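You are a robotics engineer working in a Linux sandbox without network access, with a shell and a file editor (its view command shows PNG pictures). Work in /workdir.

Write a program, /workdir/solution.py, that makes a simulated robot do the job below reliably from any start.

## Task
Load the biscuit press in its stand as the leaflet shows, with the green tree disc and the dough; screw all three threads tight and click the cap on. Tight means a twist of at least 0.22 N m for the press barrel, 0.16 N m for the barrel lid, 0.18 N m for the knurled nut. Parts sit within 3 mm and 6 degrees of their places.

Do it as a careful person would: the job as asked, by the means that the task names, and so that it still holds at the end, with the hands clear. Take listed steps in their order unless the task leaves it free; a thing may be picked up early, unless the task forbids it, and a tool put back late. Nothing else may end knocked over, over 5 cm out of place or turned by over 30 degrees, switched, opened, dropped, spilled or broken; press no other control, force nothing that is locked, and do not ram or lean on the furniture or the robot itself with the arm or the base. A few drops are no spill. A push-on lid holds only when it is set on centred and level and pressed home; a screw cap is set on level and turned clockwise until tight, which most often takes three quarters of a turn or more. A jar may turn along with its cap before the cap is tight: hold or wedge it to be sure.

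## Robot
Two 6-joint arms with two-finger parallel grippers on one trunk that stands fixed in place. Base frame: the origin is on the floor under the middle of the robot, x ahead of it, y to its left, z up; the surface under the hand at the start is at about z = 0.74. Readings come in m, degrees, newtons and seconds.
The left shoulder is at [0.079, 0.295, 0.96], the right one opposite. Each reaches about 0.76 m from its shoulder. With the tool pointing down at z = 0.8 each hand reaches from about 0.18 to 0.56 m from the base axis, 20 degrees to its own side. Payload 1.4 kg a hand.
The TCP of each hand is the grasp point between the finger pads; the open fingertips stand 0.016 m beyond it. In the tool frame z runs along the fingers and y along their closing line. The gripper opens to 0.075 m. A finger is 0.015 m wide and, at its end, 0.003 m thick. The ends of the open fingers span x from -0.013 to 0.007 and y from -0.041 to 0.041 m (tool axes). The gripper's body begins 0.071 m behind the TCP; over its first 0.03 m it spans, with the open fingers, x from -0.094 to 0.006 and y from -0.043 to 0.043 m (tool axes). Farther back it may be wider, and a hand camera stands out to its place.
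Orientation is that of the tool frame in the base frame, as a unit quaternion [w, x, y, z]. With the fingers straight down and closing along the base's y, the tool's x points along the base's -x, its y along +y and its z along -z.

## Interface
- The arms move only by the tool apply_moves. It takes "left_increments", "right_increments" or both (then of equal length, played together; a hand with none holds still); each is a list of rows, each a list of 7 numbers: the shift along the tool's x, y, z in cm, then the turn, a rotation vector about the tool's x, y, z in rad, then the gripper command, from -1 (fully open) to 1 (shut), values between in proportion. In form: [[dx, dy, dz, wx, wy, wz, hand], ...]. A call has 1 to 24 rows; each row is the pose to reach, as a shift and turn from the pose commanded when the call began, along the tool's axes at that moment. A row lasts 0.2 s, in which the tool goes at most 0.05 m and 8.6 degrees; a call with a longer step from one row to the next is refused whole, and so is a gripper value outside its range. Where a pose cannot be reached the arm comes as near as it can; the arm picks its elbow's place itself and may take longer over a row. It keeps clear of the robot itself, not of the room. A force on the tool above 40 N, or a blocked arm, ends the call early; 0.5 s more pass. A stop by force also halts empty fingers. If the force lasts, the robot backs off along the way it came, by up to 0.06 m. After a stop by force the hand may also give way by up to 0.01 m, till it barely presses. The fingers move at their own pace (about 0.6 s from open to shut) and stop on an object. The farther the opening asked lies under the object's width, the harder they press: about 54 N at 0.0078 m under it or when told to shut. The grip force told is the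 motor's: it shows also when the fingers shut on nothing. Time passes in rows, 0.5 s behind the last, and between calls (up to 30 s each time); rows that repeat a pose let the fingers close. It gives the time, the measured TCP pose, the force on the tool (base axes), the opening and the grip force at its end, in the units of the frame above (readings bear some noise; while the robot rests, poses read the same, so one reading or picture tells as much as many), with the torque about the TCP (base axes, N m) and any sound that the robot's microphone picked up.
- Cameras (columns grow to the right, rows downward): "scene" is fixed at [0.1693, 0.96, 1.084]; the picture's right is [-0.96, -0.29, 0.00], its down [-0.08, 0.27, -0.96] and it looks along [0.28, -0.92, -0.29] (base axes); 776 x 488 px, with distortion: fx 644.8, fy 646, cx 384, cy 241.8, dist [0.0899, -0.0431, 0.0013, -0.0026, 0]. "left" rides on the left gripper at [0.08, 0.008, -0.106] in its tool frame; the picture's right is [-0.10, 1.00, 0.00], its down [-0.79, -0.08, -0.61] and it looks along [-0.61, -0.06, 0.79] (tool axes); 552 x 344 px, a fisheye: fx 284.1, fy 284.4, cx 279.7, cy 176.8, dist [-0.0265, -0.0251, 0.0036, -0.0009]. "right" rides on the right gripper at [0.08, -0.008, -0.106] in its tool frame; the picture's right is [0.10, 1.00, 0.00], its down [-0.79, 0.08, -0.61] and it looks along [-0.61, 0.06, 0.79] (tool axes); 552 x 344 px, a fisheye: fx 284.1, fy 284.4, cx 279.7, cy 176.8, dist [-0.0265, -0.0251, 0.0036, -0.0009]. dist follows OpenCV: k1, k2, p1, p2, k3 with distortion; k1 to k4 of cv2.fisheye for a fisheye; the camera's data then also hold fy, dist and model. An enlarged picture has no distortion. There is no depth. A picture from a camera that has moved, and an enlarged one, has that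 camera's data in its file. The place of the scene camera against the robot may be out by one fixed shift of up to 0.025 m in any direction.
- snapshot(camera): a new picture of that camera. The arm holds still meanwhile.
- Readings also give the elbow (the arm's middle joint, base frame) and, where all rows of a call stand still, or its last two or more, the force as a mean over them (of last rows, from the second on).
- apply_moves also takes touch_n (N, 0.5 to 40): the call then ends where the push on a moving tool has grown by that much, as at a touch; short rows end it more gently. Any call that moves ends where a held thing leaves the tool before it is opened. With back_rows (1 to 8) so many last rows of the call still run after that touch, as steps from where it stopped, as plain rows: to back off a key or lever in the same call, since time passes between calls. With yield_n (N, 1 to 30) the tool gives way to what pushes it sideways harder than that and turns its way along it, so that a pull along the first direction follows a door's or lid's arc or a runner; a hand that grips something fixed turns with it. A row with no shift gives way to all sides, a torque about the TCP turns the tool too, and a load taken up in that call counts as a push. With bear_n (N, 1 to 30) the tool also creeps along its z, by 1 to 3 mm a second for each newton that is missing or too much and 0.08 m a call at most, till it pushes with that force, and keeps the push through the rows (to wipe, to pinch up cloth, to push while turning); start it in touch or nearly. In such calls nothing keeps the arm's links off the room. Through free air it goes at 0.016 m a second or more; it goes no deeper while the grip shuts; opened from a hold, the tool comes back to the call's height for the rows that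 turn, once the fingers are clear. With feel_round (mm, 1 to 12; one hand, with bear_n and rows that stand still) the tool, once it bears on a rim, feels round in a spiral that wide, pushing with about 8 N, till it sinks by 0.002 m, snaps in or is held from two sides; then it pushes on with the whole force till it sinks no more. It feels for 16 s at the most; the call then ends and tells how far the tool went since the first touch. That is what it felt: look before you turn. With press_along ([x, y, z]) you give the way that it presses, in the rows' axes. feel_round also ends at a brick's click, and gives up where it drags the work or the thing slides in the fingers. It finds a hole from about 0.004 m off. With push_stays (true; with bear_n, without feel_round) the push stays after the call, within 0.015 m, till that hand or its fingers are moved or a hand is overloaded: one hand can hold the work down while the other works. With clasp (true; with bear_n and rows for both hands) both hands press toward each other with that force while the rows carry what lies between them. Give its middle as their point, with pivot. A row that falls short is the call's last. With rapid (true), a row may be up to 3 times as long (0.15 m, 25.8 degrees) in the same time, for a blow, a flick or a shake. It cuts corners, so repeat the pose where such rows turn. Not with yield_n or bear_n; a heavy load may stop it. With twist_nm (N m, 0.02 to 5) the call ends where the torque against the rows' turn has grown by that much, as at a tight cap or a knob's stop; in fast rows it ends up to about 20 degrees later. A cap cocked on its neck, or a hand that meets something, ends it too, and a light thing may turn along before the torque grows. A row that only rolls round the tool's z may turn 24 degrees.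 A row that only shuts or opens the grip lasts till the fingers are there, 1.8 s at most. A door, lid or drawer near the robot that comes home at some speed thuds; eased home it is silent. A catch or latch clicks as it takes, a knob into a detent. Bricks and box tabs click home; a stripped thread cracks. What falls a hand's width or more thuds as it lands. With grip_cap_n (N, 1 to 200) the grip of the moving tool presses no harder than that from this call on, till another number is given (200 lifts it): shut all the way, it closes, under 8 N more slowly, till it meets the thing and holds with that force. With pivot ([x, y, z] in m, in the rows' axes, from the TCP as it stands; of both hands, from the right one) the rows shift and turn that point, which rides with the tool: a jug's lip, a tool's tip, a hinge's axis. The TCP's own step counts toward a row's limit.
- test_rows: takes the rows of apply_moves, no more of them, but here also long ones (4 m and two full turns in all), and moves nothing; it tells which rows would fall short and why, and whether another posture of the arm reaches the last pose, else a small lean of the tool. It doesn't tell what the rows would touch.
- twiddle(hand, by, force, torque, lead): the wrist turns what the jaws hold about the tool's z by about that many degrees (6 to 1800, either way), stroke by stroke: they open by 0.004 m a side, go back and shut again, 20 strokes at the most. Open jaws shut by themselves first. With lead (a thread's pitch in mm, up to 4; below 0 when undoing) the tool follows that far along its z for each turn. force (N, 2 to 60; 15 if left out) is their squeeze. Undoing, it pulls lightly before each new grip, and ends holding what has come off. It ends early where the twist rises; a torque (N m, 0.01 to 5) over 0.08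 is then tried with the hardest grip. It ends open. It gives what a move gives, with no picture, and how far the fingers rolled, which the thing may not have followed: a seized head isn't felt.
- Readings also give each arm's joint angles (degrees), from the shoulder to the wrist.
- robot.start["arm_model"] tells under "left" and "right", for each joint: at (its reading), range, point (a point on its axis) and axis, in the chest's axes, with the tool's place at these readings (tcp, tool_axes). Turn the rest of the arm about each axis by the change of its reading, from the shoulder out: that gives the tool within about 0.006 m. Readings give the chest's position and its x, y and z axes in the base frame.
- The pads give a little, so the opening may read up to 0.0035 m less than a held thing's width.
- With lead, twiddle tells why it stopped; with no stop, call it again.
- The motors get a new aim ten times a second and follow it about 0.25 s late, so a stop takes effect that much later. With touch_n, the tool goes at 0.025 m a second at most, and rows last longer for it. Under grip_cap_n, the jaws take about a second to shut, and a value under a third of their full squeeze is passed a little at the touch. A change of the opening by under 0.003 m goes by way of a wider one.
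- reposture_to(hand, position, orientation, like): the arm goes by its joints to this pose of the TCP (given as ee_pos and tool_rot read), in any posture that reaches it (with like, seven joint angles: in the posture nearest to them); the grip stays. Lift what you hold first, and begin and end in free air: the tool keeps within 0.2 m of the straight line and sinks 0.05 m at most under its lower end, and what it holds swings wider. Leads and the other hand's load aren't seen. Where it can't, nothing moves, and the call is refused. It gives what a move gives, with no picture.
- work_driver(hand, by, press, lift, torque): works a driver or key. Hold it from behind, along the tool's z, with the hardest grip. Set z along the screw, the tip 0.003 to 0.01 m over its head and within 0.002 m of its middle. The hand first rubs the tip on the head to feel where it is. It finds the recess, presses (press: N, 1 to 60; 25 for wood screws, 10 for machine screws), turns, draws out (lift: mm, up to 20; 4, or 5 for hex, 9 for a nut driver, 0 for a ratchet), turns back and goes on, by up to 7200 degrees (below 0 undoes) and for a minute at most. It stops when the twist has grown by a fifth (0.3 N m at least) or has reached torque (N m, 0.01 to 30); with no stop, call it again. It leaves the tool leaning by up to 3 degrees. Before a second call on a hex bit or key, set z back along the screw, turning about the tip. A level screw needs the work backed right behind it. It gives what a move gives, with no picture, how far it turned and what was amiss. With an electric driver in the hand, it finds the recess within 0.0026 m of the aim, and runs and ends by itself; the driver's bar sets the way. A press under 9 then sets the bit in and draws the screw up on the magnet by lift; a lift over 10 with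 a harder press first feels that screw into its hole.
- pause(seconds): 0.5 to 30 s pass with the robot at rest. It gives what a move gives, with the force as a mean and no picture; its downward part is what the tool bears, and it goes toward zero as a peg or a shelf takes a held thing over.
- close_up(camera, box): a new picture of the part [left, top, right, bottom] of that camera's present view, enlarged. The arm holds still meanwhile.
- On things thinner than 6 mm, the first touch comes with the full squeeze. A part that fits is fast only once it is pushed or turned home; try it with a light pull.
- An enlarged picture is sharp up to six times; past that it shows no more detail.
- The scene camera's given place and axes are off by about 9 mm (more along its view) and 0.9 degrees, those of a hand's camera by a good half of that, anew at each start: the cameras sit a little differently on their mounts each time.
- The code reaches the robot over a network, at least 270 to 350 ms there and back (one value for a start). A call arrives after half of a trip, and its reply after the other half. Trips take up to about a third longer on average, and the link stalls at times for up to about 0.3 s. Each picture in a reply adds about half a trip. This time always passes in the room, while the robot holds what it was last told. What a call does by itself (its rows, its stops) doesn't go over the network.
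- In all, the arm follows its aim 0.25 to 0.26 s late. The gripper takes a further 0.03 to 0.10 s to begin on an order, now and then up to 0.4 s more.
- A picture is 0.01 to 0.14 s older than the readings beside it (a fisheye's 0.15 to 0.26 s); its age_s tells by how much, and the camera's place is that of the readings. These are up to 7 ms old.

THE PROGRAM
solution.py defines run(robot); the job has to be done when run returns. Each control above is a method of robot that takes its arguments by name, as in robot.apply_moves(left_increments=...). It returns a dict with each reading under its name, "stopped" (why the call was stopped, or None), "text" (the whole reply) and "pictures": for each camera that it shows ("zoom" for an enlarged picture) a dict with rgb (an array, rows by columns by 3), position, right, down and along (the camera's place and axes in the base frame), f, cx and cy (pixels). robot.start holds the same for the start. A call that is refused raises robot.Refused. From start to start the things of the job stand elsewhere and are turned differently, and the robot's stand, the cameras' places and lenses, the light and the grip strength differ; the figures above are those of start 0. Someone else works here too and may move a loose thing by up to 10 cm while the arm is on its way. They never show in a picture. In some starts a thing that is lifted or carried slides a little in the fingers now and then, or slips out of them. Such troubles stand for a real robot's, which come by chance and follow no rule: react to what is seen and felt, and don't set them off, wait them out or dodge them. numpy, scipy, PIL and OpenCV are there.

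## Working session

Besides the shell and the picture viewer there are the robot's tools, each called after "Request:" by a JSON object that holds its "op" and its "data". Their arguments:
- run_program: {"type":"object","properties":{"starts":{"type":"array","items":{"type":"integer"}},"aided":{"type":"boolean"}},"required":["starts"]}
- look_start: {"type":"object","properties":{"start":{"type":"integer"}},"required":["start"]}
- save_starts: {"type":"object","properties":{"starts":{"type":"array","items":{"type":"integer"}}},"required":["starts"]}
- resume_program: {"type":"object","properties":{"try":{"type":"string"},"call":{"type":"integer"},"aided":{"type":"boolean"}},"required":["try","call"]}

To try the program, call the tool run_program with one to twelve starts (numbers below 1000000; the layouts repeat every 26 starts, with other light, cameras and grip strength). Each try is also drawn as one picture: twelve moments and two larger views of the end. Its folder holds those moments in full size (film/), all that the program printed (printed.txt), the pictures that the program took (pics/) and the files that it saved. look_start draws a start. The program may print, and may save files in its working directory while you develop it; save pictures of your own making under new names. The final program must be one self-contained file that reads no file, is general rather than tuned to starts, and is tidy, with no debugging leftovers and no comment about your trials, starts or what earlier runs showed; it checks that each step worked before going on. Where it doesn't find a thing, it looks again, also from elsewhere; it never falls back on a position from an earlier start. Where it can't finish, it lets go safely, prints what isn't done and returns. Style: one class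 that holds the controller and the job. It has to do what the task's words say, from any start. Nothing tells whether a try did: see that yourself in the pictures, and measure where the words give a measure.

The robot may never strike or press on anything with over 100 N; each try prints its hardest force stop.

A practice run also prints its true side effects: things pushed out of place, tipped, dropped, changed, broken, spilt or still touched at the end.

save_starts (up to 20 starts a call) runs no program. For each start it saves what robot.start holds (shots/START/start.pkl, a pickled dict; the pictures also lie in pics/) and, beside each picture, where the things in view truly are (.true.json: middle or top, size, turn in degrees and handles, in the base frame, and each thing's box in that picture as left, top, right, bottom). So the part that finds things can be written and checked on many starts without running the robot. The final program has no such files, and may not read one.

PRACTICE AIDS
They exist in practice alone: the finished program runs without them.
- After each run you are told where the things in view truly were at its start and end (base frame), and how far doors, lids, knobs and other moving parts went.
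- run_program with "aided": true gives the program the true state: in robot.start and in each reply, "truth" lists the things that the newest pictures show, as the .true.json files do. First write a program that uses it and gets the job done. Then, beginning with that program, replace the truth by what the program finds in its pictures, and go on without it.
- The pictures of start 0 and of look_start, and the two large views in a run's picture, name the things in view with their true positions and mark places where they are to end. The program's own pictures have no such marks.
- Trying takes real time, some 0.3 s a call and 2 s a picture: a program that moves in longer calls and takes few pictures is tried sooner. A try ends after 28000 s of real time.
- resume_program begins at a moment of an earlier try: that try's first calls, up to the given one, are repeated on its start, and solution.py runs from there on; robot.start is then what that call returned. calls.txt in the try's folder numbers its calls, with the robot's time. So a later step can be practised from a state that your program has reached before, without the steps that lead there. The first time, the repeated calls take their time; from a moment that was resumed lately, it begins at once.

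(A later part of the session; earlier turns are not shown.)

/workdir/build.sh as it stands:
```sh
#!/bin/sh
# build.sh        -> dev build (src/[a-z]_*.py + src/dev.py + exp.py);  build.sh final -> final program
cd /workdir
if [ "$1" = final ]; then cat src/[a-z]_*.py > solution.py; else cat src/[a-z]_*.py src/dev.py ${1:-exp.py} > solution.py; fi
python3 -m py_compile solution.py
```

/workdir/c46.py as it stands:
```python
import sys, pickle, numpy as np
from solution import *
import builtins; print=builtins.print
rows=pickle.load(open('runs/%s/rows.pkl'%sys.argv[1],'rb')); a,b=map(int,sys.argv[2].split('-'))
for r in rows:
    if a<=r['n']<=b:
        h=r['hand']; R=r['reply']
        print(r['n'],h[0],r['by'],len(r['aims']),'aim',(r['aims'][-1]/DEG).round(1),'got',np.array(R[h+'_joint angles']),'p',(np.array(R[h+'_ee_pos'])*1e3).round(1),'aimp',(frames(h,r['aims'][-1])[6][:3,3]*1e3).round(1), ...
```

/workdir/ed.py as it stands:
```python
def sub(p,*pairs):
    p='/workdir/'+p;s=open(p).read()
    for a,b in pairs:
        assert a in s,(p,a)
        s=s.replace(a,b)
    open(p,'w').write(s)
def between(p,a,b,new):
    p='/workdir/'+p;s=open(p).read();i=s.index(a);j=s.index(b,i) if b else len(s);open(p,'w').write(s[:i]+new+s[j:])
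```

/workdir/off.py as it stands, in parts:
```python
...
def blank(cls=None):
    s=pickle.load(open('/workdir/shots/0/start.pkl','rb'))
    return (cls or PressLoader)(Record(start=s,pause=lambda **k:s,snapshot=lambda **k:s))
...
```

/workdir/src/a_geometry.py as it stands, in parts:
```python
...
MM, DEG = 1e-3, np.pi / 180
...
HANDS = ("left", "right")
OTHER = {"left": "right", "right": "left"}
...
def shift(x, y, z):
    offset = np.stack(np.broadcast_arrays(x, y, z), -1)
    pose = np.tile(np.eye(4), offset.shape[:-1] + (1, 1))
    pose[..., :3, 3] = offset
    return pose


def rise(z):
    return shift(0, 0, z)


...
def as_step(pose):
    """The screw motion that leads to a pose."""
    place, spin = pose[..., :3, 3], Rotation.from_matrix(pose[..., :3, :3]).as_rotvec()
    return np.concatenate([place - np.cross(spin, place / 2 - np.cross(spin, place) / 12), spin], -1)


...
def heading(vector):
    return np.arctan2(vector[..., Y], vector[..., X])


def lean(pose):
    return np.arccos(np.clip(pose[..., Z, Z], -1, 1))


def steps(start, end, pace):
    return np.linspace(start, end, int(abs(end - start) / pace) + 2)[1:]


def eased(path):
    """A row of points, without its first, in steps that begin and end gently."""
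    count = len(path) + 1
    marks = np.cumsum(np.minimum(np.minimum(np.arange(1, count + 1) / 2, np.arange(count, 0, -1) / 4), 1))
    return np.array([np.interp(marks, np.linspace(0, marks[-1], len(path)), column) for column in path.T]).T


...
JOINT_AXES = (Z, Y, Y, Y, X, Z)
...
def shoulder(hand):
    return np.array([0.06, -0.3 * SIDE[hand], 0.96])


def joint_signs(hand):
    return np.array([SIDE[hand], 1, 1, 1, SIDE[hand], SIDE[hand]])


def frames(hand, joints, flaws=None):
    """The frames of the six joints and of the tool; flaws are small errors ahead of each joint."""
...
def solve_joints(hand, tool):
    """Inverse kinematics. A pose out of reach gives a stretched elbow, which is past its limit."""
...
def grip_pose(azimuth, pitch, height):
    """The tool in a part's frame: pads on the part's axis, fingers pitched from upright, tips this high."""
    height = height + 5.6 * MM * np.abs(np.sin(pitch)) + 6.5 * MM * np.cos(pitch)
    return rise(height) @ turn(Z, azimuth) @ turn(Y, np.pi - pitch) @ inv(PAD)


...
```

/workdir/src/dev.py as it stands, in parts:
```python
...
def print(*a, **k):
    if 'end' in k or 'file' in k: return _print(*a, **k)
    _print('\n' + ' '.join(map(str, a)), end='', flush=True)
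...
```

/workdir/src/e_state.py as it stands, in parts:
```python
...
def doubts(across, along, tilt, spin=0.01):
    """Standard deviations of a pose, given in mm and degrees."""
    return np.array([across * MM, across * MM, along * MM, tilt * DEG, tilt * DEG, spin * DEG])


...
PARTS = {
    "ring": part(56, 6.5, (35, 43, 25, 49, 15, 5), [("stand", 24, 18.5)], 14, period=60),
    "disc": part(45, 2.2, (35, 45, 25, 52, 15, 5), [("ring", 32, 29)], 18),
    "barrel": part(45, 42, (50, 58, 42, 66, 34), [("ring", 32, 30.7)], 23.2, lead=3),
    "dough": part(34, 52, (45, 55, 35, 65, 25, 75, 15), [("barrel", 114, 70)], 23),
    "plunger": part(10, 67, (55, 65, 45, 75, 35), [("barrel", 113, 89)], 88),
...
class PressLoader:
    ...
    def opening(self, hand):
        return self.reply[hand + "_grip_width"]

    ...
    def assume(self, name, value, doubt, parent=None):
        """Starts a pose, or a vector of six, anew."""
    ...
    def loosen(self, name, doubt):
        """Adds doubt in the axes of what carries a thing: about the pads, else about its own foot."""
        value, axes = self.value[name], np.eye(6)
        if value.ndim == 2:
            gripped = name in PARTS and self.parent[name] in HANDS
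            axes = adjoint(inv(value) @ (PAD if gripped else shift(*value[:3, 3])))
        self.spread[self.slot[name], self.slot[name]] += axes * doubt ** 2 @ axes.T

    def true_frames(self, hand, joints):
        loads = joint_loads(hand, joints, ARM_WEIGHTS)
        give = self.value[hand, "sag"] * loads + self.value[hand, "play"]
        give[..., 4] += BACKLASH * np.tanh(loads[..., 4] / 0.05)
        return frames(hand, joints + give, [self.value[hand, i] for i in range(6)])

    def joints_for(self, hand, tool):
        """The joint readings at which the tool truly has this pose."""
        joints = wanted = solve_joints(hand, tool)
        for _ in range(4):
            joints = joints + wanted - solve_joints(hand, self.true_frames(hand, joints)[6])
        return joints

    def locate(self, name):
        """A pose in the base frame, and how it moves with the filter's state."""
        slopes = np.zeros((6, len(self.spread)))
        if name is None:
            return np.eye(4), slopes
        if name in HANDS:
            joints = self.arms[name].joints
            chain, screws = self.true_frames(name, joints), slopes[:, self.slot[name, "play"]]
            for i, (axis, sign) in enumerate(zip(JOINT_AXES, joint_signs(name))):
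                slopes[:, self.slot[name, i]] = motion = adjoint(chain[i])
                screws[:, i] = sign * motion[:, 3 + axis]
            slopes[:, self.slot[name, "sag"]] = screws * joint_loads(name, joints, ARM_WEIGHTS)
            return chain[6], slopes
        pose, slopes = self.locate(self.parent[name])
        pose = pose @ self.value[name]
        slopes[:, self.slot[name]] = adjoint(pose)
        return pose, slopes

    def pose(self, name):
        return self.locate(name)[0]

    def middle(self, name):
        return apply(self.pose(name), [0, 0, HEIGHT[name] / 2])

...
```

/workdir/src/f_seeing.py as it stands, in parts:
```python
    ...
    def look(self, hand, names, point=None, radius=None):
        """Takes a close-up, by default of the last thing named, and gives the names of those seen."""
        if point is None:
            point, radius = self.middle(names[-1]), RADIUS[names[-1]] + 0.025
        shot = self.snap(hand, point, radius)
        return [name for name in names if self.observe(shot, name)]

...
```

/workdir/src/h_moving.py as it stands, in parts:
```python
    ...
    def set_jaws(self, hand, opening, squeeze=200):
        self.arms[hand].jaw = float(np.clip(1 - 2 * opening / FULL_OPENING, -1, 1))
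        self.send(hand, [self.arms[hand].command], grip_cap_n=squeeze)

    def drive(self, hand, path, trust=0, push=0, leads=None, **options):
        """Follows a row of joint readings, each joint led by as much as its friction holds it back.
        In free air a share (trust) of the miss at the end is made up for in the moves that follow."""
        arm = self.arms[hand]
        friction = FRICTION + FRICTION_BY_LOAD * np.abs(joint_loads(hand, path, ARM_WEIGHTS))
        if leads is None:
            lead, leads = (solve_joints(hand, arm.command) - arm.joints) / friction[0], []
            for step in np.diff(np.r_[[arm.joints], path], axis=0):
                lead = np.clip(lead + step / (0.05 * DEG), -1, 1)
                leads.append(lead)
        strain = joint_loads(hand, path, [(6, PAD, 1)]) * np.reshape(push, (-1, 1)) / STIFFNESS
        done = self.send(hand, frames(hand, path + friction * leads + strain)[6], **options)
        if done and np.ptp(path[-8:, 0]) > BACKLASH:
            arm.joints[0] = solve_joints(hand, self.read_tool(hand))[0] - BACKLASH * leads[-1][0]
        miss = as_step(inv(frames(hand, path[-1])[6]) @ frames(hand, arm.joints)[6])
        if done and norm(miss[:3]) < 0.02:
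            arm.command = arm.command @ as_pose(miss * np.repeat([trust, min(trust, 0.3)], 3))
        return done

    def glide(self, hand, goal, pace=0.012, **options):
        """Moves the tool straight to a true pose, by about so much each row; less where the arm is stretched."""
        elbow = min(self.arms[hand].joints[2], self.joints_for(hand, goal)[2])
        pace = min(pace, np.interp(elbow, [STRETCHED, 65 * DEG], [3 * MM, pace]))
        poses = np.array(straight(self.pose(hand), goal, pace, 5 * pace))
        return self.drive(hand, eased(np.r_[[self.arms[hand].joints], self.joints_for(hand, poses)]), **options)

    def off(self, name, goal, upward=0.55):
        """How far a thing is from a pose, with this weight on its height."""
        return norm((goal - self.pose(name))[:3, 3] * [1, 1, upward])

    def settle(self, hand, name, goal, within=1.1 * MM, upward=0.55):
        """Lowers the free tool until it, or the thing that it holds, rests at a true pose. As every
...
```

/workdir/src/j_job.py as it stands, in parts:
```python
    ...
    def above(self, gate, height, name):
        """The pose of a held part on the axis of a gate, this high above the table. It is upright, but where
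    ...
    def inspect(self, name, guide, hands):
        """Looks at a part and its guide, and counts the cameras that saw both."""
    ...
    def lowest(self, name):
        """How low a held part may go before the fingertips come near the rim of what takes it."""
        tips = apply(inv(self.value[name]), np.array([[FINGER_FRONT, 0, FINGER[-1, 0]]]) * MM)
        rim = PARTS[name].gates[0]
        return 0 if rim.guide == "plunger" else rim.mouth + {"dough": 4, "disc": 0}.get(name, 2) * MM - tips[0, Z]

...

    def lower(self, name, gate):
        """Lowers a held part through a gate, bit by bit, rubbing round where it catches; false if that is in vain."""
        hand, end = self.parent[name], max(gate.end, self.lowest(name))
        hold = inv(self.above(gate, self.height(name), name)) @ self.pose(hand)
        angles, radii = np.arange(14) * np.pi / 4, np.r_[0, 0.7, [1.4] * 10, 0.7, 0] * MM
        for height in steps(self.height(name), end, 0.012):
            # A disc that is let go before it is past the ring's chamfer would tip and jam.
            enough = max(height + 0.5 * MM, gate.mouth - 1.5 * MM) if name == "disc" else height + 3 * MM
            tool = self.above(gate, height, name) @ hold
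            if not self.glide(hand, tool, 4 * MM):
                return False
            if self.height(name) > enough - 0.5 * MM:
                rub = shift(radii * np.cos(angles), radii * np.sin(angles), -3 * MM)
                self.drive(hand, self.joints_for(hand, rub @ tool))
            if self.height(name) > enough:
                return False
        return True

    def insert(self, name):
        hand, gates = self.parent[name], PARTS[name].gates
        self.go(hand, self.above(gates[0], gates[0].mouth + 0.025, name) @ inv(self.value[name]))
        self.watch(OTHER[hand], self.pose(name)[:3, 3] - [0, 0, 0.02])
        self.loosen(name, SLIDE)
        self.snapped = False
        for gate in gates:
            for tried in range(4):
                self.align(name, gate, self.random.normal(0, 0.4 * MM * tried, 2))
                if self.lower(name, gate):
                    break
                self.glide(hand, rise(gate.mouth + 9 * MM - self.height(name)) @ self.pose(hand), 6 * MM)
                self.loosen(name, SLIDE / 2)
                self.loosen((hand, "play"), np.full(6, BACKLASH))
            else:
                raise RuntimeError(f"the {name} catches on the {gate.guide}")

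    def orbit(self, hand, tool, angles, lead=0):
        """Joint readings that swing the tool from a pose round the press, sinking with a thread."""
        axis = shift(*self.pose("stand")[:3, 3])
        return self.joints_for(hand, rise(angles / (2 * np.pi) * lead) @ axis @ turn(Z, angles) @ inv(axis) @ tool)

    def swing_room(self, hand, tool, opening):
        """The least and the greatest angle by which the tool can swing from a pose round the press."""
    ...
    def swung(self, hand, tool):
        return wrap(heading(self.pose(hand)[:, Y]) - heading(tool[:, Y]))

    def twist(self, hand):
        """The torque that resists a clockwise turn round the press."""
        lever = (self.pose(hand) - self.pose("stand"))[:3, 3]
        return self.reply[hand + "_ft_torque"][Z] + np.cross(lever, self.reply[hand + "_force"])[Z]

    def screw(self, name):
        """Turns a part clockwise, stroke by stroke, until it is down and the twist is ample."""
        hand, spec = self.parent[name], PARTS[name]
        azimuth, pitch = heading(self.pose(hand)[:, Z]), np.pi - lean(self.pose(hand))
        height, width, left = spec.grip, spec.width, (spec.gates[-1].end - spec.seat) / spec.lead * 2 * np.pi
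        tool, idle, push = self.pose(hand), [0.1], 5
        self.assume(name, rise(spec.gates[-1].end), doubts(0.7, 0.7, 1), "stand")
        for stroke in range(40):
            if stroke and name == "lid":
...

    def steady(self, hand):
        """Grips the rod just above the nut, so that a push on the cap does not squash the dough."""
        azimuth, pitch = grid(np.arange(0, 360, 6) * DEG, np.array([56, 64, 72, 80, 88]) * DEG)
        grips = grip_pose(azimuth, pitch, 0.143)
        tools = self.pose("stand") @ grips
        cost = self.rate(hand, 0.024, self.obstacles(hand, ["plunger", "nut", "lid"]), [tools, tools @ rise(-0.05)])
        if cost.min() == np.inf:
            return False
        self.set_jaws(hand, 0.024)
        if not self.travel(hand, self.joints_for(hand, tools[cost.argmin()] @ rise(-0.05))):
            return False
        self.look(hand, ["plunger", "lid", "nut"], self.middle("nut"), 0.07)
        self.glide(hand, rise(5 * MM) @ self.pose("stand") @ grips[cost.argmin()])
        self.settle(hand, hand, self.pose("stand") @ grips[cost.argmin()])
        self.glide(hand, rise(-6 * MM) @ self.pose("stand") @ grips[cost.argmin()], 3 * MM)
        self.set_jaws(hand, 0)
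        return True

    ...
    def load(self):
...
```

```bash
cd /workdir
cat > /tmp/p.py <<'E'
from ed import *
sub('src/e_state.py',('''        """The joint readings at which the tool truly has this pose."""
        joints = wanted = solve_joints(hand, tool)
        for _ in range(4):
            joints = joints + wanted - solve_joints(hand, self.true_frames(hand, joints)[6])
        return joints
''','''        """The joint readings at which the tool truly has this pose; out of reach, the elbow is past its limit."""
        joints = wanted = solve_joints(hand, tool)
        for _ in range(4):
            reached = self.true_frames(hand, joints)[6]
            joints = joints + wanted - solve_joints(hand, reached)
        joints[..., 2] *= norm((reached - tool)[..., :3, 3], axis=-1) < 3 * MM
        return joints
'''))
sub('src/h_moving.py',("""        arm = self.arms[hand]
        friction =""","""        arm = self.arms[hand]
        if not path[:, 2].all():
            raise RuntimeError(f"the {hand} hand cannot reach so far")
        friction ="""),
("""        return self.drive(hand, eased(np.r_[[self.arms[hand].joints], self.joints_for(hand, poses)]), **options)""",
"""        path = np.r_[[self.arms[hand].joints], self.joints_for(hand, poses)]
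        return self.drive(hand, eased(path[path[:, 2] > 0]), **options)"""),
('''"""Moves the tool straight to a true pose, by about so much each row; less where the arm is stretched."""''',
 '''"""Moves the tool straight to a true pose, or as far as it reaches, by about so much each row; by less
        where the arm is stretched."""'''))
between('src/j_job.py','    def lower(','    def insert(','''    def lower(self, name, gate):
        """Lowers a held part through a gate, bit by bit, rubbing round where it catches; true if it ends
        deep enough and on the axis."""
        hand, end = self.parent[name], max(gate.end, self.lowest(name))
        hold = inv(self.above(gate, self.height(name), name)) @ self.pose(hand)
        angles, radii = np.arange(14) * np.pi / 4, np.r_[0, 0.5, [1] * 10, 0.5, 0]
        for height in steps(self.height(name), end, 0.012):
            if not self.glide(hand, self.above(gate, height, name) @ hold, 4 * MM):
                return False
            if self.height(name) > height + 2.5 * MM:
                rub = shift(*1.4 * MM * radii * [np.cos(angles), np.sin(angles)], -MM)
                tool = self.above(gate, self.height(name), name) @ hold
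                self.drive(hand, self.joints_for(hand, rub @ tool), push=1.2 * radii)
            if self.height(name) > height + 3 * MM:
                return False
        if name == "disc":
            # Let go off the middle, it would tip on the ring's chamfer and jam.
            self.inspect(name, gate.guide, HANDS)
        return self.off(name, self.above(gate, end, name), 0) < {"disc": 1.8, "dough": 4}.get(name, 2.8) * MM

''')
between('src/j_job.py','    def screw(','    def steady(','''    def regrip(self, hand, tool, angle, width):
        """Lets go of a part on the press, swings back by the fingers and grips it again."""
        self.set_jaws(hand, width + 0.014)
        angles = steps(self.swung(hand, tool), angle, 7.3 * DEG)
        arch = rise(np.minimum(np.arange(len(angles))[::-1], 3) * MM)
        path = self.orbit(hand, arch @ tool, angles)
        self.drive(hand, eased(np.r_[[self.arms[hand].joints], path]), 0.4)
        self.settle(hand, hand, self.true_frames(hand, path[-1])[6], 3.2 * MM, 1)
        self.set_jaws(hand, 0)
        if abs(self.opening(hand) - width + MM) > 5 * MM:
            raise RuntimeError("the fingers lost their hold on the press")

    def screw(self, name):
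        """Turns a part clockwise, stroke by stroke, until it is down and the twist is ample."""
        hand, spec = self.parent[name], PARTS[name]
        azimuth, pitch = heading(self.pose(hand)[:, Z]), np.pi - lean(self.pose(hand))
        height, width, left = spec.grip + MM, spec.width, (spec.gates[-1].end - spec.seat) / spec.lead * 2 * np.pi
        tool, idle, push, down = self.pose(hand), [0.1], 5, False
        self.assume(name, rise(spec.gates[-1].end), doubts(0.7, 0.7, 1), "stand")
        for stroke in range(40):
            if stroke and name == "lid":
                pitch, height, width = 59 * DEG, -MM, 54.7 * MM  # its neck would slip, its rim does not
            if stroke:
                tool = shift(*self.pose("stand")[:3, 3]) @ grip_pose(azimuth, pitch, self.height(name) + height)
            end, start = self.swing_room(hand, tool, width + 0.014)
            if stroke:
                self.regrip(hand, tool, min(start, (start + end) / 2 + 15 * DEG) if down else start, width)
            if not down:
                way = 120 * DEG if left < 100 * DEG else min(120 * DEG, left - 45 * DEG)
                turned, free = self.stroke(hand, name, tool, min(self.swung(hand, tool) - end, way), left, idle)
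                left -= turned
                if not free or stroke % 2:
                    self.look(OTHER[hand], ["stand", name], self.middle("barrel"), 0.115)
                down = not free and self.height(name) < spec.seat + 1.5 * MM
            if down and self.swung(hand, tool) - end > min(24 * DEG, (start - end) / 2):
                if self.tighten(hand, tool, end, np.median(idle), push):
                    return
                push, down = push + 2, False
            if push > 13:
                break
        raise RuntimeError(f"the {name} does not come tight")

    def stroke(self, hand, name, tool, way, left, idle):
        """Turns a part with a light push, slowly where little of its thread is left. Gives the angle and
        whether it turned freely; if so, the twist is added to those of idle turning."""
        spec, start = PARTS[name], self.swung(hand, tool)
        angles = steps(start, start - max(way, 5 * DEG), (4 if left < 100 * DEG else 7.3) * DEG)
        path = self.orbit(hand, rise(-start / (2 * np.pi) * spec.lead) @ tool, angles, spec.lead)
        free = self.drive(hand, path, push=np.minimum(1.5 * np.arange(1, len(path) + 1), 3), twist_nm=0.2)
        turned = start - self.swung(hand, tool)
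        if free:
            idle.append(self.twist(hand))
            self.drive(hand, path[[-1, -1]], push=[1, -0.5])
        self.value[name] = self.value[name] @ rise(max(-turned / (2 * np.pi) * spec.lead, spec.seat - self.height(name)))
        self.loosen(name, doubts(0.3, 0.5, 0.5))
        self.loosen("stand", doubts(0.7, 0, 0, 1 if free else 4))
        return turned, free

    def tighten(self, hand, tool, end, idle, push):
        """Winds the twist up in small steps, well past that of idle turning; false if the part still turns."""
        start = self.swung(hand, tool)
        for count, angle in enumerate(steps(start, max(end, start - 24 * DEG), 2.1 * DEG)):
            pushes = np.minimum(push, [2.5 + 5 * count, 5 + 5 * count])
            self.drive(hand, self.orbit(hand, tool, angle + np.array([DEG, 0])), push=pushes)
            if self.twist(hand) > idle + 0.42:
                break
        tight = self.twist(hand) > idle + 0.32
        back = np.linspace(angle, self.swung(hand, tool), 4)
        self.drive(hand, self.orbit(hand, tool, back[[1, 2, 3, 3]]), push=np.array([1, 0.7, 0.3, -0.1]) * push)
        self.loosen("stand", doubts(1.5, 0, 0, 4))
        return tight

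''')
E
PYTHONPATH=. python3 /tmp/p.py; ./build.sh; python3 c46.py 044_start116 502-516 | cut -c1-230; cat > c54.py <<'E'
from off import *
A=pickle.load(open('arms.pkl','rb'))
d=blank();r=np.random.default_rng(0)
for k in (24,4,12,7,15):
    d.value.update(A[k])
    for h in HANDS:
        q=r.uniform([-30,-20,21,-80,20,-110],[80,85,160,80,160,110],(3000,6))*DEG
        T=d.true_frames(h,q)[6];ok=norm((T[:,:2,3]-shoulder(h)[:2]),axis=1)>.1
        ok&=np.abs(solve_joints(h,frames(h,q)[6])-q).max(1)<1e-3
        j=d.joints_for(h,T[ok]);bad=j[:,2]==0;e=np.abs(j-q[ok]).max(1)/DEG
        print(k,h,ok.sum(),'flagged',bad.sum(),'err>0.2',(e[~bad]>.2).sum(),'flagged J3 median',np.median(q[ok][bad,2])/DEG if bad.any() else '', 'flagged central',(bad&(q[ok,2]>30*DEG)&(np.abs(q[ok,4]-90*DEG)<50*DEG)&(q[ok,1]+q[ok,2]/2>50*DEG)&(q[ok,2]<140*DEG)).sum())
E
export OMP_NUM_THREADS=1 OPENBLAS_NUM_THREADS=1; python3 c54.py
```

```text
502 r screw 1 aim [ 43.4  60.8  45.9  49.  125.7  40.3] got [ 43.2  59.1   0.   45.6  47.4 126.5  39.6] p [530.3  37.6 877.8] aimp [521.4  34.  856.8] F [0.4, 1.0, 0.7] 1073.6
503 r drive 13 aim [ 27.3  60.2  44.3  48.1  53.1 -42.6] got [ 27.4  60.5   0.   43.   49.   53.3 -42. ] p [537.   33.  876.2] aimp [537.2  31.5 873.7] F [1.1, 0.7, 0.4] 1077.2
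504 r screw 1 aim [ 27.2  60.5  44.   48.3  53.1 -42.5] got [ 27.4  60.3   0.   42.9  48.1  53.  -42.5] p [540.6  35.  880.2] aimp [537.2  31.1 871.7] F [0.0, 1.2, -0.2] 1079.0
505 r drive 13 aim [ 43.4  60.9  45.8  48.9 125.7  40.3] got [ 43.   59.4   0.   45.2  48.3 126.5  39.3] p [530.   34.  875.5] aimp [521.5  34.2 856.3] F [-2.8, -3.3, 0.8] 1082.4
506 r screw 1 aim [ 43.4  60.9  45.8  48.9 125.7  40.3] got [ 43.1  59.5   0.   44.2  48.4 126.6  39.8] p [531.6  37.1 879.7] aimp [521.5  34.2 856.3] F [0.8, 0.0, 0.2] 1083.7
507 r drive 13 aim [ 27.3  60.2  44.4  48.   53.1 -42.6] got [ 27.5  60.    0.   43.6  48.6  53.2 -42.1] p [536.9  33.6 878.8] aimp [537.2  31.5 873.2] F [-2.7, -1.5, -1.2] 1087.2
508 r screw 1 aim [ 27.3  60.4  44.   48.3  53.1 -42.5] got [ 27.4  59.6   0.   44.3  47.5  53.  -42.2] p [538.5  34.3 879.6] aimp [537.1  31.4 872.7] F [1.4, 0.6, -0.2] 1089.0
509 r drive 13 aim [ 43.4  60.9  45.9  48.8 125.7  40.3] got [ 43.2  58.4   0.   46.5  46.5 126.5  39.7] p [531.   37.9 880. ] aimp [521.5  34.2 855.8] F [-3.9, -2.6, 1.4] 1093.3
511 r screw 1 aim [ 43.4  60.9  45.9  48.8 125.7  40.3] got [ 43.2  58.3   0.   46.6  47.  126.5  40. ] p [529.4  36.9 879.2] aimp [521.5  34.2 855.8] F [-1.0, -1.1, 0.4] 1095.2
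512 r drive 13 aim [ 27.3  60.4  44.1  48.1  53.1 -42.6] got [ 27.5  59.6   0.   44.3  48.   53.3 -42.1] p [536.5  33.7 878.7] aimp [537.5  31.7 872.6] F [-1.8, -0.2, -0.5] 1098.7
513 r screw 1 aim [ 27.3  60.3  44.3  48.   53.  -42.5] got [ 27.5  59.3   0.   43.8  47.3  52.9 -42.5] p [541.   36.5 886.5] aimp [537.1  31.6 872.4] F [1.2, 1.2, 1.2] 1100.5
514 r drive 13 aim [ 43.4  61.1  45.7  48.9 125.7  40.3] got [ 43.1  58.6   0.   45.   47.3 127.6  38.5] p [534.6  35.5 887.6] aimp [521.9  34.4 855.2] F [-1.2, -2.7, 2.2] 1104.5
515 r screw 1 aim [ 43.4  61.1  45.7  48.9 125.7  40.3] got [ 43.2  59.5   0.   44.8  47.8 126.6  39.5] p [531.4  37.5 877.5] aimp [521.9  34.4 855.2] F [0.0, 0.1, 0.3] 1105.8
516 r drive 13 aim [ 27.3  60.4  44.2  48.   53.1 -42.6] got [ 27.5  59.7   0.   44.2  48.   53.2 -42. ] p [536.5  33.9 879.1] aimp [537.5  31.7 872.1] F [-1.7, -0.5, 0.0] 1109.3
24 left 2843 flagged 34 err>0.2 62 flagged J3 median 35.88696783479077 flagged central 0
24 right 2867 flagged 7 err>0.2 95 flagged J3 median 27.823652476482863 flagged central 0
4 left 2849 flagged 192 err>0.2 202 flagged J3 median 32.49836740050819 flagged central 71
4 right 2840 flagged 36 err>0.2 105 flagged J3 median 34.70536205383711 flagged central 0
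12 left 2836 flagged 6 err>0.2 62 flagged J3 median 28.342659970872106 flagged central 0
12 right 2846 flagged 92 err>0.2 279 flagged J3 median 48.73714670788363 flagged central 0
7 left 2838 flagged 295 err>0.2 176 flagged J3 median 37.02561178510074 flagged central 137
7 right 2849 flagged 13 err>0.2 7 flagged J3 median 37.96577753187211 flagged central 0
15 left 2857 flagged 33 err>0.2 114 flagged J3 median 36.48026171293218 flagged central 0
15 right 2830 flagged 233 err>0.2 223 flagged J3 median 33.13898567973837 flagged central 86
```

```bash
cd /workdir && cat > c54.py <<'E'
from off import *
A=pickle.load(open('arms.pkl','rb'))
d=blank();r=np.random.default_rng(0)
def B(self,hand,tool,n=4):
    joints=solve_joints(hand,tool)
    for _ in range(n):
        reached=self.true_frames(hand,joints)[6]
        joints=solve_joints(hand,frames(hand,joints)[6]@inv(reached)@tool)
    return joints
def C(self,hand,tool,n=4):
    joints=wanted=solve_joints(hand,tool)
    for _ in range(n):
        joints=joints+wanted-solve_joints(hand,self.true_frames(hand,joints)[6])
    return joints
def D(self,hand,tool,n=4):
    off=np.array([as_step(self.value[hand,i])[3+a] for i,a in enumerate(JOINT_AXES)])*joint_signs(hand)
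    joints=solve_joints(hand,tool)
    for _ in range(n):
        reached=self.true_frames(hand,joints-off)[6]
        joints=solve_joints(hand,frames(hand,joints)[6]@inv(reached)@tool)
    return joints-off
for k in (24,4,12,7,15):
    d.value.update(A[k])
    for h in HANDS:
        q=r.uniform([-30,0,25,-80,25,-110],[80,85,150,80,155,110],(3000,6))*DEG
        q=q[(np.abs(solve_joints(h,frames(h,q)[6])-q).max(1)<1e-3)&(q[:,1]+q[:,2]/2>40*DEG)]
        T=d.true_frames(h,q)[6];out=[]
        for f in (C,B,D):
          for n in (3,4):
            t=time.time();j=f(d,h,T,n);t=time.time()-t;e=norm((d.true_frames(h,j)[6]-T)[:,:3,3],axis=1)*1e3
            out.append('%s%d %d/%d/%d %.0fms'%(f.__name__,n,(e>.1).sum(),(e>.5).sum(),(e>3).sum(),t*1e3))
        print(k,h,len(q),*out,sep=' | ')
E
export OMP_NUM_THREADS=1 OPENBLAS_NUM_THREADS=1; python3 c54.py
```

```text
24 | left | 2785 | C3 106/6/1 23ms | C4 39/2/1 31ms | B3 0/0/0 30ms | B4 0/0/0 39ms | D3 0/0/0 31ms | D4 0/0/0 40ms
24 | right | 2786 | C3 48/27/0 21ms | C4 35/2/0 28ms | B3 0/0/0 30ms | B4 0/0/0 38ms | D3 0/0/0 30ms | D4 0/0/0 39ms
4 | left | 2786 | C3 456/353/218 21ms | C4 376/310/196 31ms | B3 0/0/0 30ms | B4 0/0/0 40ms | D3 0/0/0 30ms | D4 0/0/0 39ms
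4 | right | 2777 | C3 157/22/0 21ms | C4 69/0/0 28ms | B3 0/0/0 29ms | B4 0/0/0 39ms | D3 0/0/0 30ms | D4 0/0/0 41ms
12 | left | 2773 | C3 20/8/0 23ms | C4 16/5/0 29ms | B3 0/0/0 29ms | B4 0/0/0 39ms | D3 0/0/0 30ms | D4 0/0/0 38ms
12 | right | 2791 | C3 720/272/8 21ms | C4 359/106/4 28ms | B3 0/0/0 30ms | B4 0/0/0 39ms | D3 0/0/0 30ms | D4 0/0/0 40ms
7 | left | 2770 | C3 743/536/354 21ms | C4 571/452/274 28ms | B3 0/0/0 29ms | B4 0/0/0 38ms | D3 0/0/0 29ms | D4 0/0/0 38ms
7 | right | 2773 | C3 0/0/0 21ms | C4 0/0/0 28ms | B3 0/0/0 29ms | B4 0/0/0 39ms | D3 0/0/0 30ms | D4 0/0/0 39ms
15 | left | 2800 | C3 185/35/0 21ms | C4 82/1/0 26ms | B3 0/0/0 27ms | B4 0/0/0 36ms | D3 0/0/0 30ms | D4 0/0/0 39ms
15 | right | 2795 | C3 629/461/291 22ms | C4 495/399/246 31ms | B3 0/0/0 32ms | B4 0/0/0 43ms | D3 0/0/0 33ms | D4 0/0/0 44ms
```

```bash
cd /workdir && cat > /tmp/p.py <<'E'
from ed import *
between('src/e_state.py','    def joints_for(','    def locate(','''    def joints_for(self, hand, tool):
        """The joint readings at which the tool truly has this pose."""
        joints = solve_joints(hand, tool)
        for _ in range(3):
            joints = solve_joints(hand, frames(hand, joints)[6] @ inv(self.true_frames(hand, joints)[6]) @ tool)
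        return joints

''')
sub('src/h_moving.py',("""        if not path[:, 2].all():
            raise RuntimeError(f"the {hand} hand cannot reach so far")
""",""),
("eased(path[path[:, 2] > 0])","eased(path[path[:, 2] >= min(path[0, 2], 24 * DEG)])"))
E
PYTHONPATH=. python3 /tmp/p.py; ./build.sh; export OMP_NUM_THREADS=1 OPENBLAS_NUM_THREADS=1; time python3 c21.py; python3 -c "
from off import *
print(eased(np.zeros((1,6))).shape)"
```

```text
 1 [0.39 0.04] VIA[ 0.34 -0.13]2s DRAG 7.3 l 30 at [-3.  1. 16.] q[ 9. 69. 54. 27. 82. 80.] way[-12.  69.] 1s ring:l45/11.8 J3 37,110 
 4 [0.5  0.07] VIA[ 0.49 -0.19]11s bar:r35/7.0 VIA[ 0.43 -0.13]5s DRAG 7.7 r 50 at [ 4. -3. 15.] q[ 27.  77.  51.   4.  89. -87.] way[-20. -35.] 2s nut:r54/13.3 J3 34,144 VIA[ 0.51 -0.17]7s cap:r57/21.4 J3 27,130 
 5 [0.35 0.04] bar:r48/5.1 
 9 [0.37 0.03] ring:r43/6.8 doug:l15/6.6 bar:r48/6.7 
10 [ 0.47 -0.03] ring:r35/3.1 J3 48,102 bar:r48/5.3 
12 [0.53 0.05] VIA12s DRAG 9.8 r 60 at [-2.  5. 11.] q[-5. 84. 48. -5. 82. 85.] way[-66.  24.] 2s bar:-------- 
14 [0.42 0.16] disc:l52/5.0 
23 [0.39 0.12] VIA10s DRAG 9.0 l 20 at [-0.  2. 16.] q[ 38.  28. 135.  34. 100. -28.] way[ 12. -69.] 1s ring:-------- doug:l75/5.2 
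24 [0.63 0.03] VIA[0.51 0.22]5s bar:r51/14.4 
25 [0.54 0.04] VIA[ 0.57 -0.13]10s bar:r35/6.7 
(2, 6)
real	0m49.274s
user	1m31.349s
sys	0m0.527s
```

Request:
{"op": "run_program", "data": {"starts": [154], "aided": true}}

```text
start 154: the program ran to its end; ended at 1540 s after 761 calls; force stops 0; side effects: none; picture: runs/045_start154/film.png
truly, at the start (base frame, m): filling stand middle [0.634, 0.028, 0.752], turned 34.0 degrees; disc ring middle [0.431, -0.069, 0.749], turned 37.0 degrees; tree disc middle [0.659, 0.283, 0.76], turned -110.0 degrees; chilled dough roll middle [0.531, 0.445, 0.772], turned 172.0 degrees; press plunger middle [0.463, 0.125, 0.807], turned -102.0 degrees; finger bar middle [0.672, -0.389, 0.744], turned -39.0 degrees; press barrel middle [0.392, 0.225, 0.785], turned 14.0 degrees; barrel lid middle [0.376, -0.171, 0.757], turned 10.0 degrees; knurled nut middle [0.452, -0.203, 0.746], turned 63.0 degrees; push cap middle [0.385, -0.29, 0.753], turned 115.0 degrees; dough coaster middle [0.45, 0.375, 0.743], turned -90.0 degrees; heart disc middle [0.632, 0.209, 0.76], turned -110.0 degrees; disc rest middle [0.659, 0.283, 0.749], turned -110.0 degrees; star disc middle [0.685, 0.356, 0.76], turned -110.0 degrees
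truly, at the end (base frame, m): filling stand middle [0.633, 0.028, 0.752], turned 34.0 degrees; disc ring middle [0.633, 0.028, 0.763], turned 31.0 degrees; chilled dough roll middle [0.634, 0.028, 0.795], turned 132.0 degrees; press plunger middle [0.634, 0.028, 0.895], turned -111.0 degrees; finger bar middle [0.633, 0.028, 0.863], turned -55.0 degrees; press barrel middle [0.633, 0.028, 0.808], turned 145.0 degrees; barrel lid middle [0.633, 0.028, 0.861], turned -139.0 degrees; knurled nut middle [0.633, 0.028, 0.873], turned 70.0 degrees; push cap middle [0.634, 0.028, 0.964], turned 148.0 degrees; dough coaster middle [0.45, 0.375, 0.743], turned -90.0 degrees
calls 761 pics 171 real 1283 in calls 1195
```

```bash
cd /workdir; ./lq | cut -c1-190 | sed -n '/checkpoint ring /,$p'
```

```text
== checkpoint ring call 66 time 113.9 real 90
PICK ring right cost 3.5 pitch 49 at [432.79 -69.39 740.02] tilt 0 
LOWER ring stand True [-0.5 -0.3 7.2] true [-1. 0.] [-0.5 -0. 1.9] lean 0.2 grip [1.4 -0.1 -1. 0.8 0.1 0.5] [-1.9, -0.8, 0.7]
>> ring foot [-0.2 0.5 13.8] lean 0.1 yaw 0.1 stand [634.5 27.4] 34.1 TRUE [-1. 0. 14.] 34.0 0 [0.634, 0.028] 34.0
== checkpoint disc call 102 time 185.9 real 136
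PICK disc left cost 4.3 pitch 45 at [659.73 283.5 757.65] tilt 0 
LOWER disc ring True [-0. 0.5 5.8] true [-1. 1.] [-0.1 0.3 4.2] lean 0.1 grip [-1.6 -0.3 -0.5 -0.9 0. 1. ] [2.5, -1.0, 0.0]
>> disc foot [-0.2 0.4 17.8] lean 0.9 yaw -0.0 stand [634.3 27.4] 34.1 TRUE [-1. 1. 17.5] -177.0 0 [0.634, 0.028] 34.0
== checkpoint barrel call 141 time 258.6 real 187
PICK barrel right cost 0.0 pitch 50 at [392.8 225.61 740.04] tilt 0 
 #175 twist -0.04
LOWER barrel ring True [0.5 0.4 5. ] true [0. 0.] [0.1 -1.5 0.7] lean 0.4 grip [-0.8 -0.4 0.2 -0. -0.7 0. ] [-4.0, -1.9, -0.6]
 #177 twist 0.09 0.05 0.04 0.04 0.01 0.04 0.05 0.05 0.03 0.02 0.06 0.07 0.00 0.03 0.01 0.05 0.03 0.01 0.25 0.27 0.39 0.47 0.63 0.09
>> barrel foot [-0.1 -0.3 22.5] lean 0.3 yaw 0.0 stand [634.2 28. ] 33.6 TRUE [0. 0. 23.] 147.0 0 [0.633, 0.028] 34.0
== checkpoint dough call 294 time 561.3 real 431
PICK dough left cost 0.7 pitch 55 at [532.13 446.59 739.97] tilt 0 
LOWER dough barrel True [0.7 0.8 47.1] true [1. 1.] [0.5 1.1 0.7] lean 0.6 grip [-0. 0.1 -0.5 0.3 -0.2 -0.3] [0.8, -0.8, -0.8]
>> dough foot [0.6 -0.1 23. ] lean 0.4 yaw -0.4 stand [634. 27.8] 33.6 TRUE [1. 1. 22.5] 133.0 0 [0.633, 0.028] 34.0
== checkpoint plunger call 326 time 632.6 real 471
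PICK plunger left cost 0.0 pitch 55 at [463.87 125.07 740.03] tilt 0 
 #357 twist -0.02
LOWER plunger barrel True [0.2 -0.1 26.5] true [2. -1.] [0.8 0. -0.4] lean 0.2 grip [-0.4 0.1 -0.5 -0. -0.2 0. ] [2.3, -1.1, 0.3]
>> plunger foot [0.2 -0.2 88.9] lean 0.0 yaw 0.1 stand [633.8 28. ] 33.6 TRUE [0. 0. 87.5] -109.0 0 [0.633, 0.028] 34.0
== checkpoint lid call 363 time 705.5 real 525
PICK lid left cost 1.5 pitch 56 at [376.22 -171.47 739.96] tilt 0 
LOWER lid plunger True [-0.1 0.1 102.6] true [0. 1.] [-0.4 0.6 0.7] lean 0.4 grip [0.2 0. -0.2 -0.2 0.3 0.4] [-1.1, 0.6, 0.3]
LOWER lid barrel True [-0.3 -0.6 3.8] true [0. 0.] [0.2 -1. 2.3] lean 0.1 grip [0.1 0. 0. -0.1 0.3 0.4] [0.2, -0.1, 0.1]
 #407 twist 0.04 0.06 0.07 -0.02 0.00 -0.02 -0.01 0.06 0.03 0.05 0.18 0.22 0.22 0.36 0.28 0.36 0.31 0.28 0.42 0.54 -0.07
>> lid foot [-0.1 -0.1 103.4] lean 0.3 yaw 0.0 stand [633.8 27.5] 33.6 TRUE [0. 0. 103.5] -138.0 0 [0.633, 0.028] 34.0
== checkpoint bar call 479 time 946.8 real 747
DRAG bar right cost 8.3 pitch 40 elbow 52 at [672.09 -390.19 739.98] way [-35. -60.62]
 #489 twist -0.19 1.37
 #496 wide right bar
PICK bar right cost 10.4 pitch 35 at [637.97 -444.08 739.98] tilt 0 VIA [0.56 -0.14]
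PICK bar left cost 6.9 pitch 51 at [557.77 -140.74 740. ] tilt 0 
 #542 twist 0.03
LOWER bar plunger True [0.9 -1.2 76.3] true [0. 2.] [0.4 2.3 -1.6] lean 0.5 grip [-0.7 0.1 -1.4 0.6 0.9 -0.9] [-0.4, 0.6, 0.9]
LOWER bar lid True [-0.2 1. 20.5] true [-1. 1.] [-0.4 0.8 -0.5] lean 0.1 grip [-0.5 0. -1.6 0.7 1. -1. ] [-0.6, 1.0, 0.9]
>> bar foot [-0.1 0.6 118.1] lean 1.8 yaw 91.2 stand [633.8 27.4] 33.5 TRUE [0. 1. 118.5] -55.0 0 [0.633, 0.028] 34.0
== checkpoint nut call 559 time 1121.2 real 865
PICK nut left cost 5.3 pitch 51 at [451.98 -204.7 739.96] tilt 0 
 #592 twist -0.02
LOWER nut plunger True [0.6 -1.3 76.1] true [0. -2.] [-0.8 -1.5 -0.4] lean 0.6 grip [-1.2 0. -1.2 -0. 0.3 -0. ] [0.7, 0.1, 0.0]
 #602 twist -0.01
LOWER nut lid True [-0.4 0.2 7.3] true [0. 0.] [-0.3 0.2 0. ] lean 1.0 grip [-1.3 0. -1.1 -0.1 0.3 0. ] [-2.8, 1.5, -1.7]
 #604 twist 0.01 -0.00 0.00 0.02 0.07 0.06 0.06 0.03 0.07 0.04 -0.03 0.03 0.02 0.06 0.06 0.01 0.07 0.16 0.25 0.33 0.35 0.39 0.47 0.52 0.01
>> nut foot [0.1 0.2 127.3] lean 0.1 yaw -0.1 stand [634.3 26.8] 33.4 TRUE [0. 0. 127.] 70.0 0 [0.633, 0.028] 34.0
== checkpoint cap call 712 time 1425.2 real 1180
PICK cap left cost 2.6 pitch 54 at [385.2 -290.74 740.03] tilt 0 
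 #737 twist -0.04
LOWER cap plunger True [-0.1 -0.6 12.4] true [2. 0.] [1. -0.1 0.6] lean 0.1 grip [0.5 -0. -0.5 -0.1 0.9 0. ] [5.6, -2.3, 1.9]
 #748 twist -0.03 0.03
 #750 apply_moves heard: snap|stopped in row 3 (left hand): the arm was blocked; the commanded pose is now the measured one 
 #750 twist 0.02 0.04
>> cap foot [0.4 0.3 211.3] lean 0.3 yaw -0.1 stand [634.1 27.1] 33.4 TRUE [1. 0. 211.] 148.0 0 [0.633, 0.028] 34.0
The press is loaded, its three threads are tight and the cap has clicked on.
```

```bash
cd /workdir && ./lg | sed -n '/LOWER nut lid/,/checkpoint cap /p' | cut -c1-170; cat lq; cp -r src old/src_2155
```

```text
LOWER nut lid True [-0.4  0.2  7.3] true [0. 0.] [-0.3  0.2  0. ] lean 1.0 grip [-1.3  0.  -1.1 -0.1  0.3  0. ] [-2.8, 1.5, -1.7]
   #603 turn 30 dz -1.5 twist 0.10 w 30.5 top 133.3 pad [  0.6   0.2 142.1] [-3.5, -0.3, 2.1]
   #604 turn -0 dz 1.7 twist 0.01 w 30.5 top 133.3 pad [  1.4  -0.1 143.8] [-4.6, 0.2, -3.8] s4.3 s1.0
   #610 turn 65 dz -2.5 twist 0.10 w 29.9 top 133.1 pad [ -0.1   0.5 143. ] [-3.0, 0.0, 2.5]
   #611 turn 0 dz 0.9 twist -0.00 w 29.9 top 133.1 pad [  0.5   0.1 143.9] [-2.6, 1.5, 1.4]
   #612r stand 0.80/1/0.7 nut 0.64/0/1.1
   #616 turn 65 dz -1.9 twist 0.09 w 29.9 top 132.7 pad [ -0.3   0.8 144.5] [-0.9, -0.6, 2.8]
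   #617 turn -0 dz 1.0 twist 0.00 w 29.9 top 132.7 pad [ -0.3  -0.4 145.5] [-3.2, 1.5, -0.3]
   #621 turn 65 dz -2.1 twist 0.08 w 30.3 top 132.4 pad [ -0.1   0.2 145.2] [-5.0, 1.3, 3.3]
   #622 turn 0 dz 1.6 twist 0.02 w 30.3 top 132.4 pad [  0.1  -0.7 146.9] [3.4, 0.0, 3.7]
   #623r stand 0.76/1/0.5 nut 0.68/0/1.3
   #627 turn 65 dz -1.9 twist 0.09 w 30.9 top 131.8 pad [ -0.7   0.5 143.9] [-4.8, 1.1, 2.7]
   #628 turn -0 dz 1.3 twist 0.07 w 30.9 top 131.8 pad [  0.3   0.1 145.2] [-3.1, -0.1, -0.6]
   #632 turn 65 dz -2.0 twist 0.08 w 30.8 top 131.5 pad [ -0.5   0.7 142.2] [-2.3, 0.2, 1.6]
   #633 turn 0 dz 1.4 twist 0.06 w 30.8 top 131.5 pad [  0.1   0.1 143.6] [-2.0, -0.7, -0.9]
   #634r stand 0.80/0/0.5 nut 0.66/0/1.4
   #638 turn 65 dz -1.8 twist 0.07 w 30.5 top 131.1 pad [ -0.6   0.8 142.9] [-0.4, -0.4, 3.2]
   #639 turn 0 dz 1.3 twist 0.06 w 30.5 top 131.1 pad [ -0.5  -0.5 144.2] [0.0, 0.3, 1.3]
   #643 turn 65 dz -1.7 twist 0.05 w 30.3 top 130.8 pad [ -0.4   0.7 141.6] [-2.4, 0.2, 1.7]
   #644 turn 0 dz 0.9 twist 0.03 w 30.3 top 130.8 pad [  0.5   0.1 142.5] [-4.3, 0.7, -0.3]
   #645r stand 0.80/1/0.7 nut 0.64/1/1.3
   #649 turn 65 dz -2.2 twist 0.07 w 29.9 top 130.5 pad [ -0.5   0.6 141.4] [-5.8, 1.5, 2.6]
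   #650 turn 0 dz 1.6 twist 0.07 w 29.9 top 130.5 pad [  0.    0.  143.1] [-2.9, 0.8, 0.5]
   #654 turn 65 dz -1.8 twist 0.07 w 30.4 top 130.2 pad [ -0.8   0.9 141.7] [-1.2, -0.2, 2.7]
   #655 turn -0 dz 1.3 twist 0.04 w 30.4 top 130.2 pad [  0.1   0.  143. ] [1.8, -0.1, -1.0]
   #656r stand 0.77/1/0.7 nut 0.65/0/1.8
   #660 turn 65 dz -1.8 twist 0.08 w 31.0 top 129.6 pad [ -0.4   0.6 140.5] [-4.5, 0.9, 1.4]
   #661 turn 0 dz 1.1 twist -0.03 w 31.0 top 129.6 pad [ -0.   -1.  141.6] [-4.6, 2.0, -0.3]
   #665 turn 65 dz -1.9 twist 0.04 w 30.7 top 129.2 pad [ -0.5   0.6 141.4] [-3.1, 0.7, 1.8]
   #666 turn 0 dz 1.4 twist 0.03 w 30.7 top 129.2 pad [  0.3   0.1 142.8] [1.2, -0.4, 1.8]
   #667r stand 0.81/2/1.4 nut 0.62/0/1.6
   #671 turn 65 dz -1.9 twist 0.06 w 30.7 top 128.8 pad [ -0.3   1.4 140.2] [-1.6, 1.0, 2.2]
   #672 turn 0 dz 1.3 twist 0.02 w 30.7 top 128.8 pad [  0.2   0.5 141.5] [0.0, 0.6, 0.8]
   #676 turn 65 dz -1.4 twist 0.08 w 30.1 top 128.4 pad [ -0.2   1.  140.4] [-1.0, -0.3, 2.9]
   #677 turn 0 dz 1.1 twist 0.06 w 30.1 top 128.4 pad [  0.6   0.5 141.5] [-3.8, 0.4, -1.4]
   #678r stand 0.81/1/0.9 nut 0.57/0/1.4
   #682 turn 65 dz -1.7 twist 0.05 w 30.5 top 127.9 pad [  0.3   0.6 139.3] [0.0, -0.1, 1.9]
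   #683 turn 0 dz 1.7 twist 0.06 w 30.5 top 127.9 pad [  0.4   0.4 141. ] [0.2, -0.3, -3.2]
   #687 turn 65 dz -2.0 twist 0.08 w 30.6 top 127.5 pad [ -0.3   1.2 137.9] [-0.9, 0.4, 2.5]
   #688 turn 0 dz 2.1 twist 0.01 w 30.6 top 127.5 pad [ -0.2  -0.3 140. ] [-1.5, 0.2, -2.0]
   #689r stand 0.82/0/0.3 nut 0.65/1/0.9
   #693 turn 65 dz -1.5 twist 0.09 w 30.7 top 127.0 pad [ -0.2   0.5 139.2] [-2.3, 0.6, 2.5]
   #694 turn 0 dz 0.5 twist 0.07 w 30.7 top 127.0 pad [  0.6   0.3 139.7] [-5.3, 1.2, 0.9]
   #698 apply_moves stopped in row 6 (left hand): the torque grew by the amount asked; the commanded pose is now the measured one 
   #698 turn 17 dz -0.2 twist 0.01 w 30.8 top 127.3 pad [ -0.2   0.5 139.7] [-0.6, 0.3, -0.7]
   #699r stand 0.78/0/0.4 nut 0.58/0/0.2
   #700 turn 1 dz -0.9 twist 0.16 w 30.8 top 127.4 pad [ -1.    1.3 138.7] [2.4, -1.9, 4.7]
   #701 turn 2 dz -0.2 twist 0.25 w 30.8 top 127.4 pad [ -1.1   1.2 138.5] [2.4, -1.4, 5.4]
   #702 turn 2 dz -0.0 twist 0.33 w 30.8 top 127.4 pad [ -1.1   1.1 138.4] [0.5, -1.9, 5.6]
   #703 turn 2 dz -0.1 twist 0.35 w 30.8 top 127.4 pad [ -1.    1.1 138.3] [0.9, -2.1, 6.0]
   #704 turn 2 dz 0.2 twist 0.39 w 30.8 top 127.4 pad [ -1.1   1.5 138.5] [1.8, -1.7, 5.2]
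   #705 turn 2 dz -0.2 twist 0.47 w 30.8 top 127.4 pad [ -0.9   1.5 138.2] [0.0, -1.6, 5.1]
   #706 turn 2 dz 0.1 twist 0.52 w 30.8 top 127.4 pad [ -1.    1.8 138.4] [1.7, -2.8, 5.7]
   #707 turn -0 dz 1.1 twist 0.01 w 30.8 top 127.4 pad [  0.3  -0.2 139.5] [-6.3, 2.3, 0.9]
   #711l stand 0.91/0/0.7 barrel 0.45/0/0.6 dough 0.76/1/0.5 plunger 0.73/0/0.5 lid 0.65/0/0.2 bar 0.57/2/1.7 nut 0.77/0/0.4
   #712r stand 0.74/0/0.7 ring 0.34/0/0.5 barrel 0.47/1/2.4 dough 0.64/1/0.3 plunger 0.77/1/0.8 lid 0.59/0/0.5 bar 0.64/2/2.6 nut 0.73/0/1.3
>> nut foot [  0.1   0.2 127.3] lean 0.1 yaw -0.1 stand [634.3  26.8] 33.4 TRUE [  0.   0. 127.] 70.0 0 [0.633, 0.028] 34.0
== checkpoint cap call 712 time 1425.2 real 1180
#!/bin/sh
# lq [run] : brief log
cd /workdir; W=${W:-170} ./lg $1 | grep -v -E '^   #[0-9]+[lr] |^   #[0-9]+[lr]$|^   width|the torque grew|turn [0-9]{2,3} dz|_held call|wide (left|right)$' | awk '/ turn -?[0-9] dz/{printf "%s%s", (t?" ":"   " $1 " twist "), $7; t=1; next} {if(t)print ""; t=0; print}' | sed -E 's/  +/ /g; s/\[ /[/g'
```

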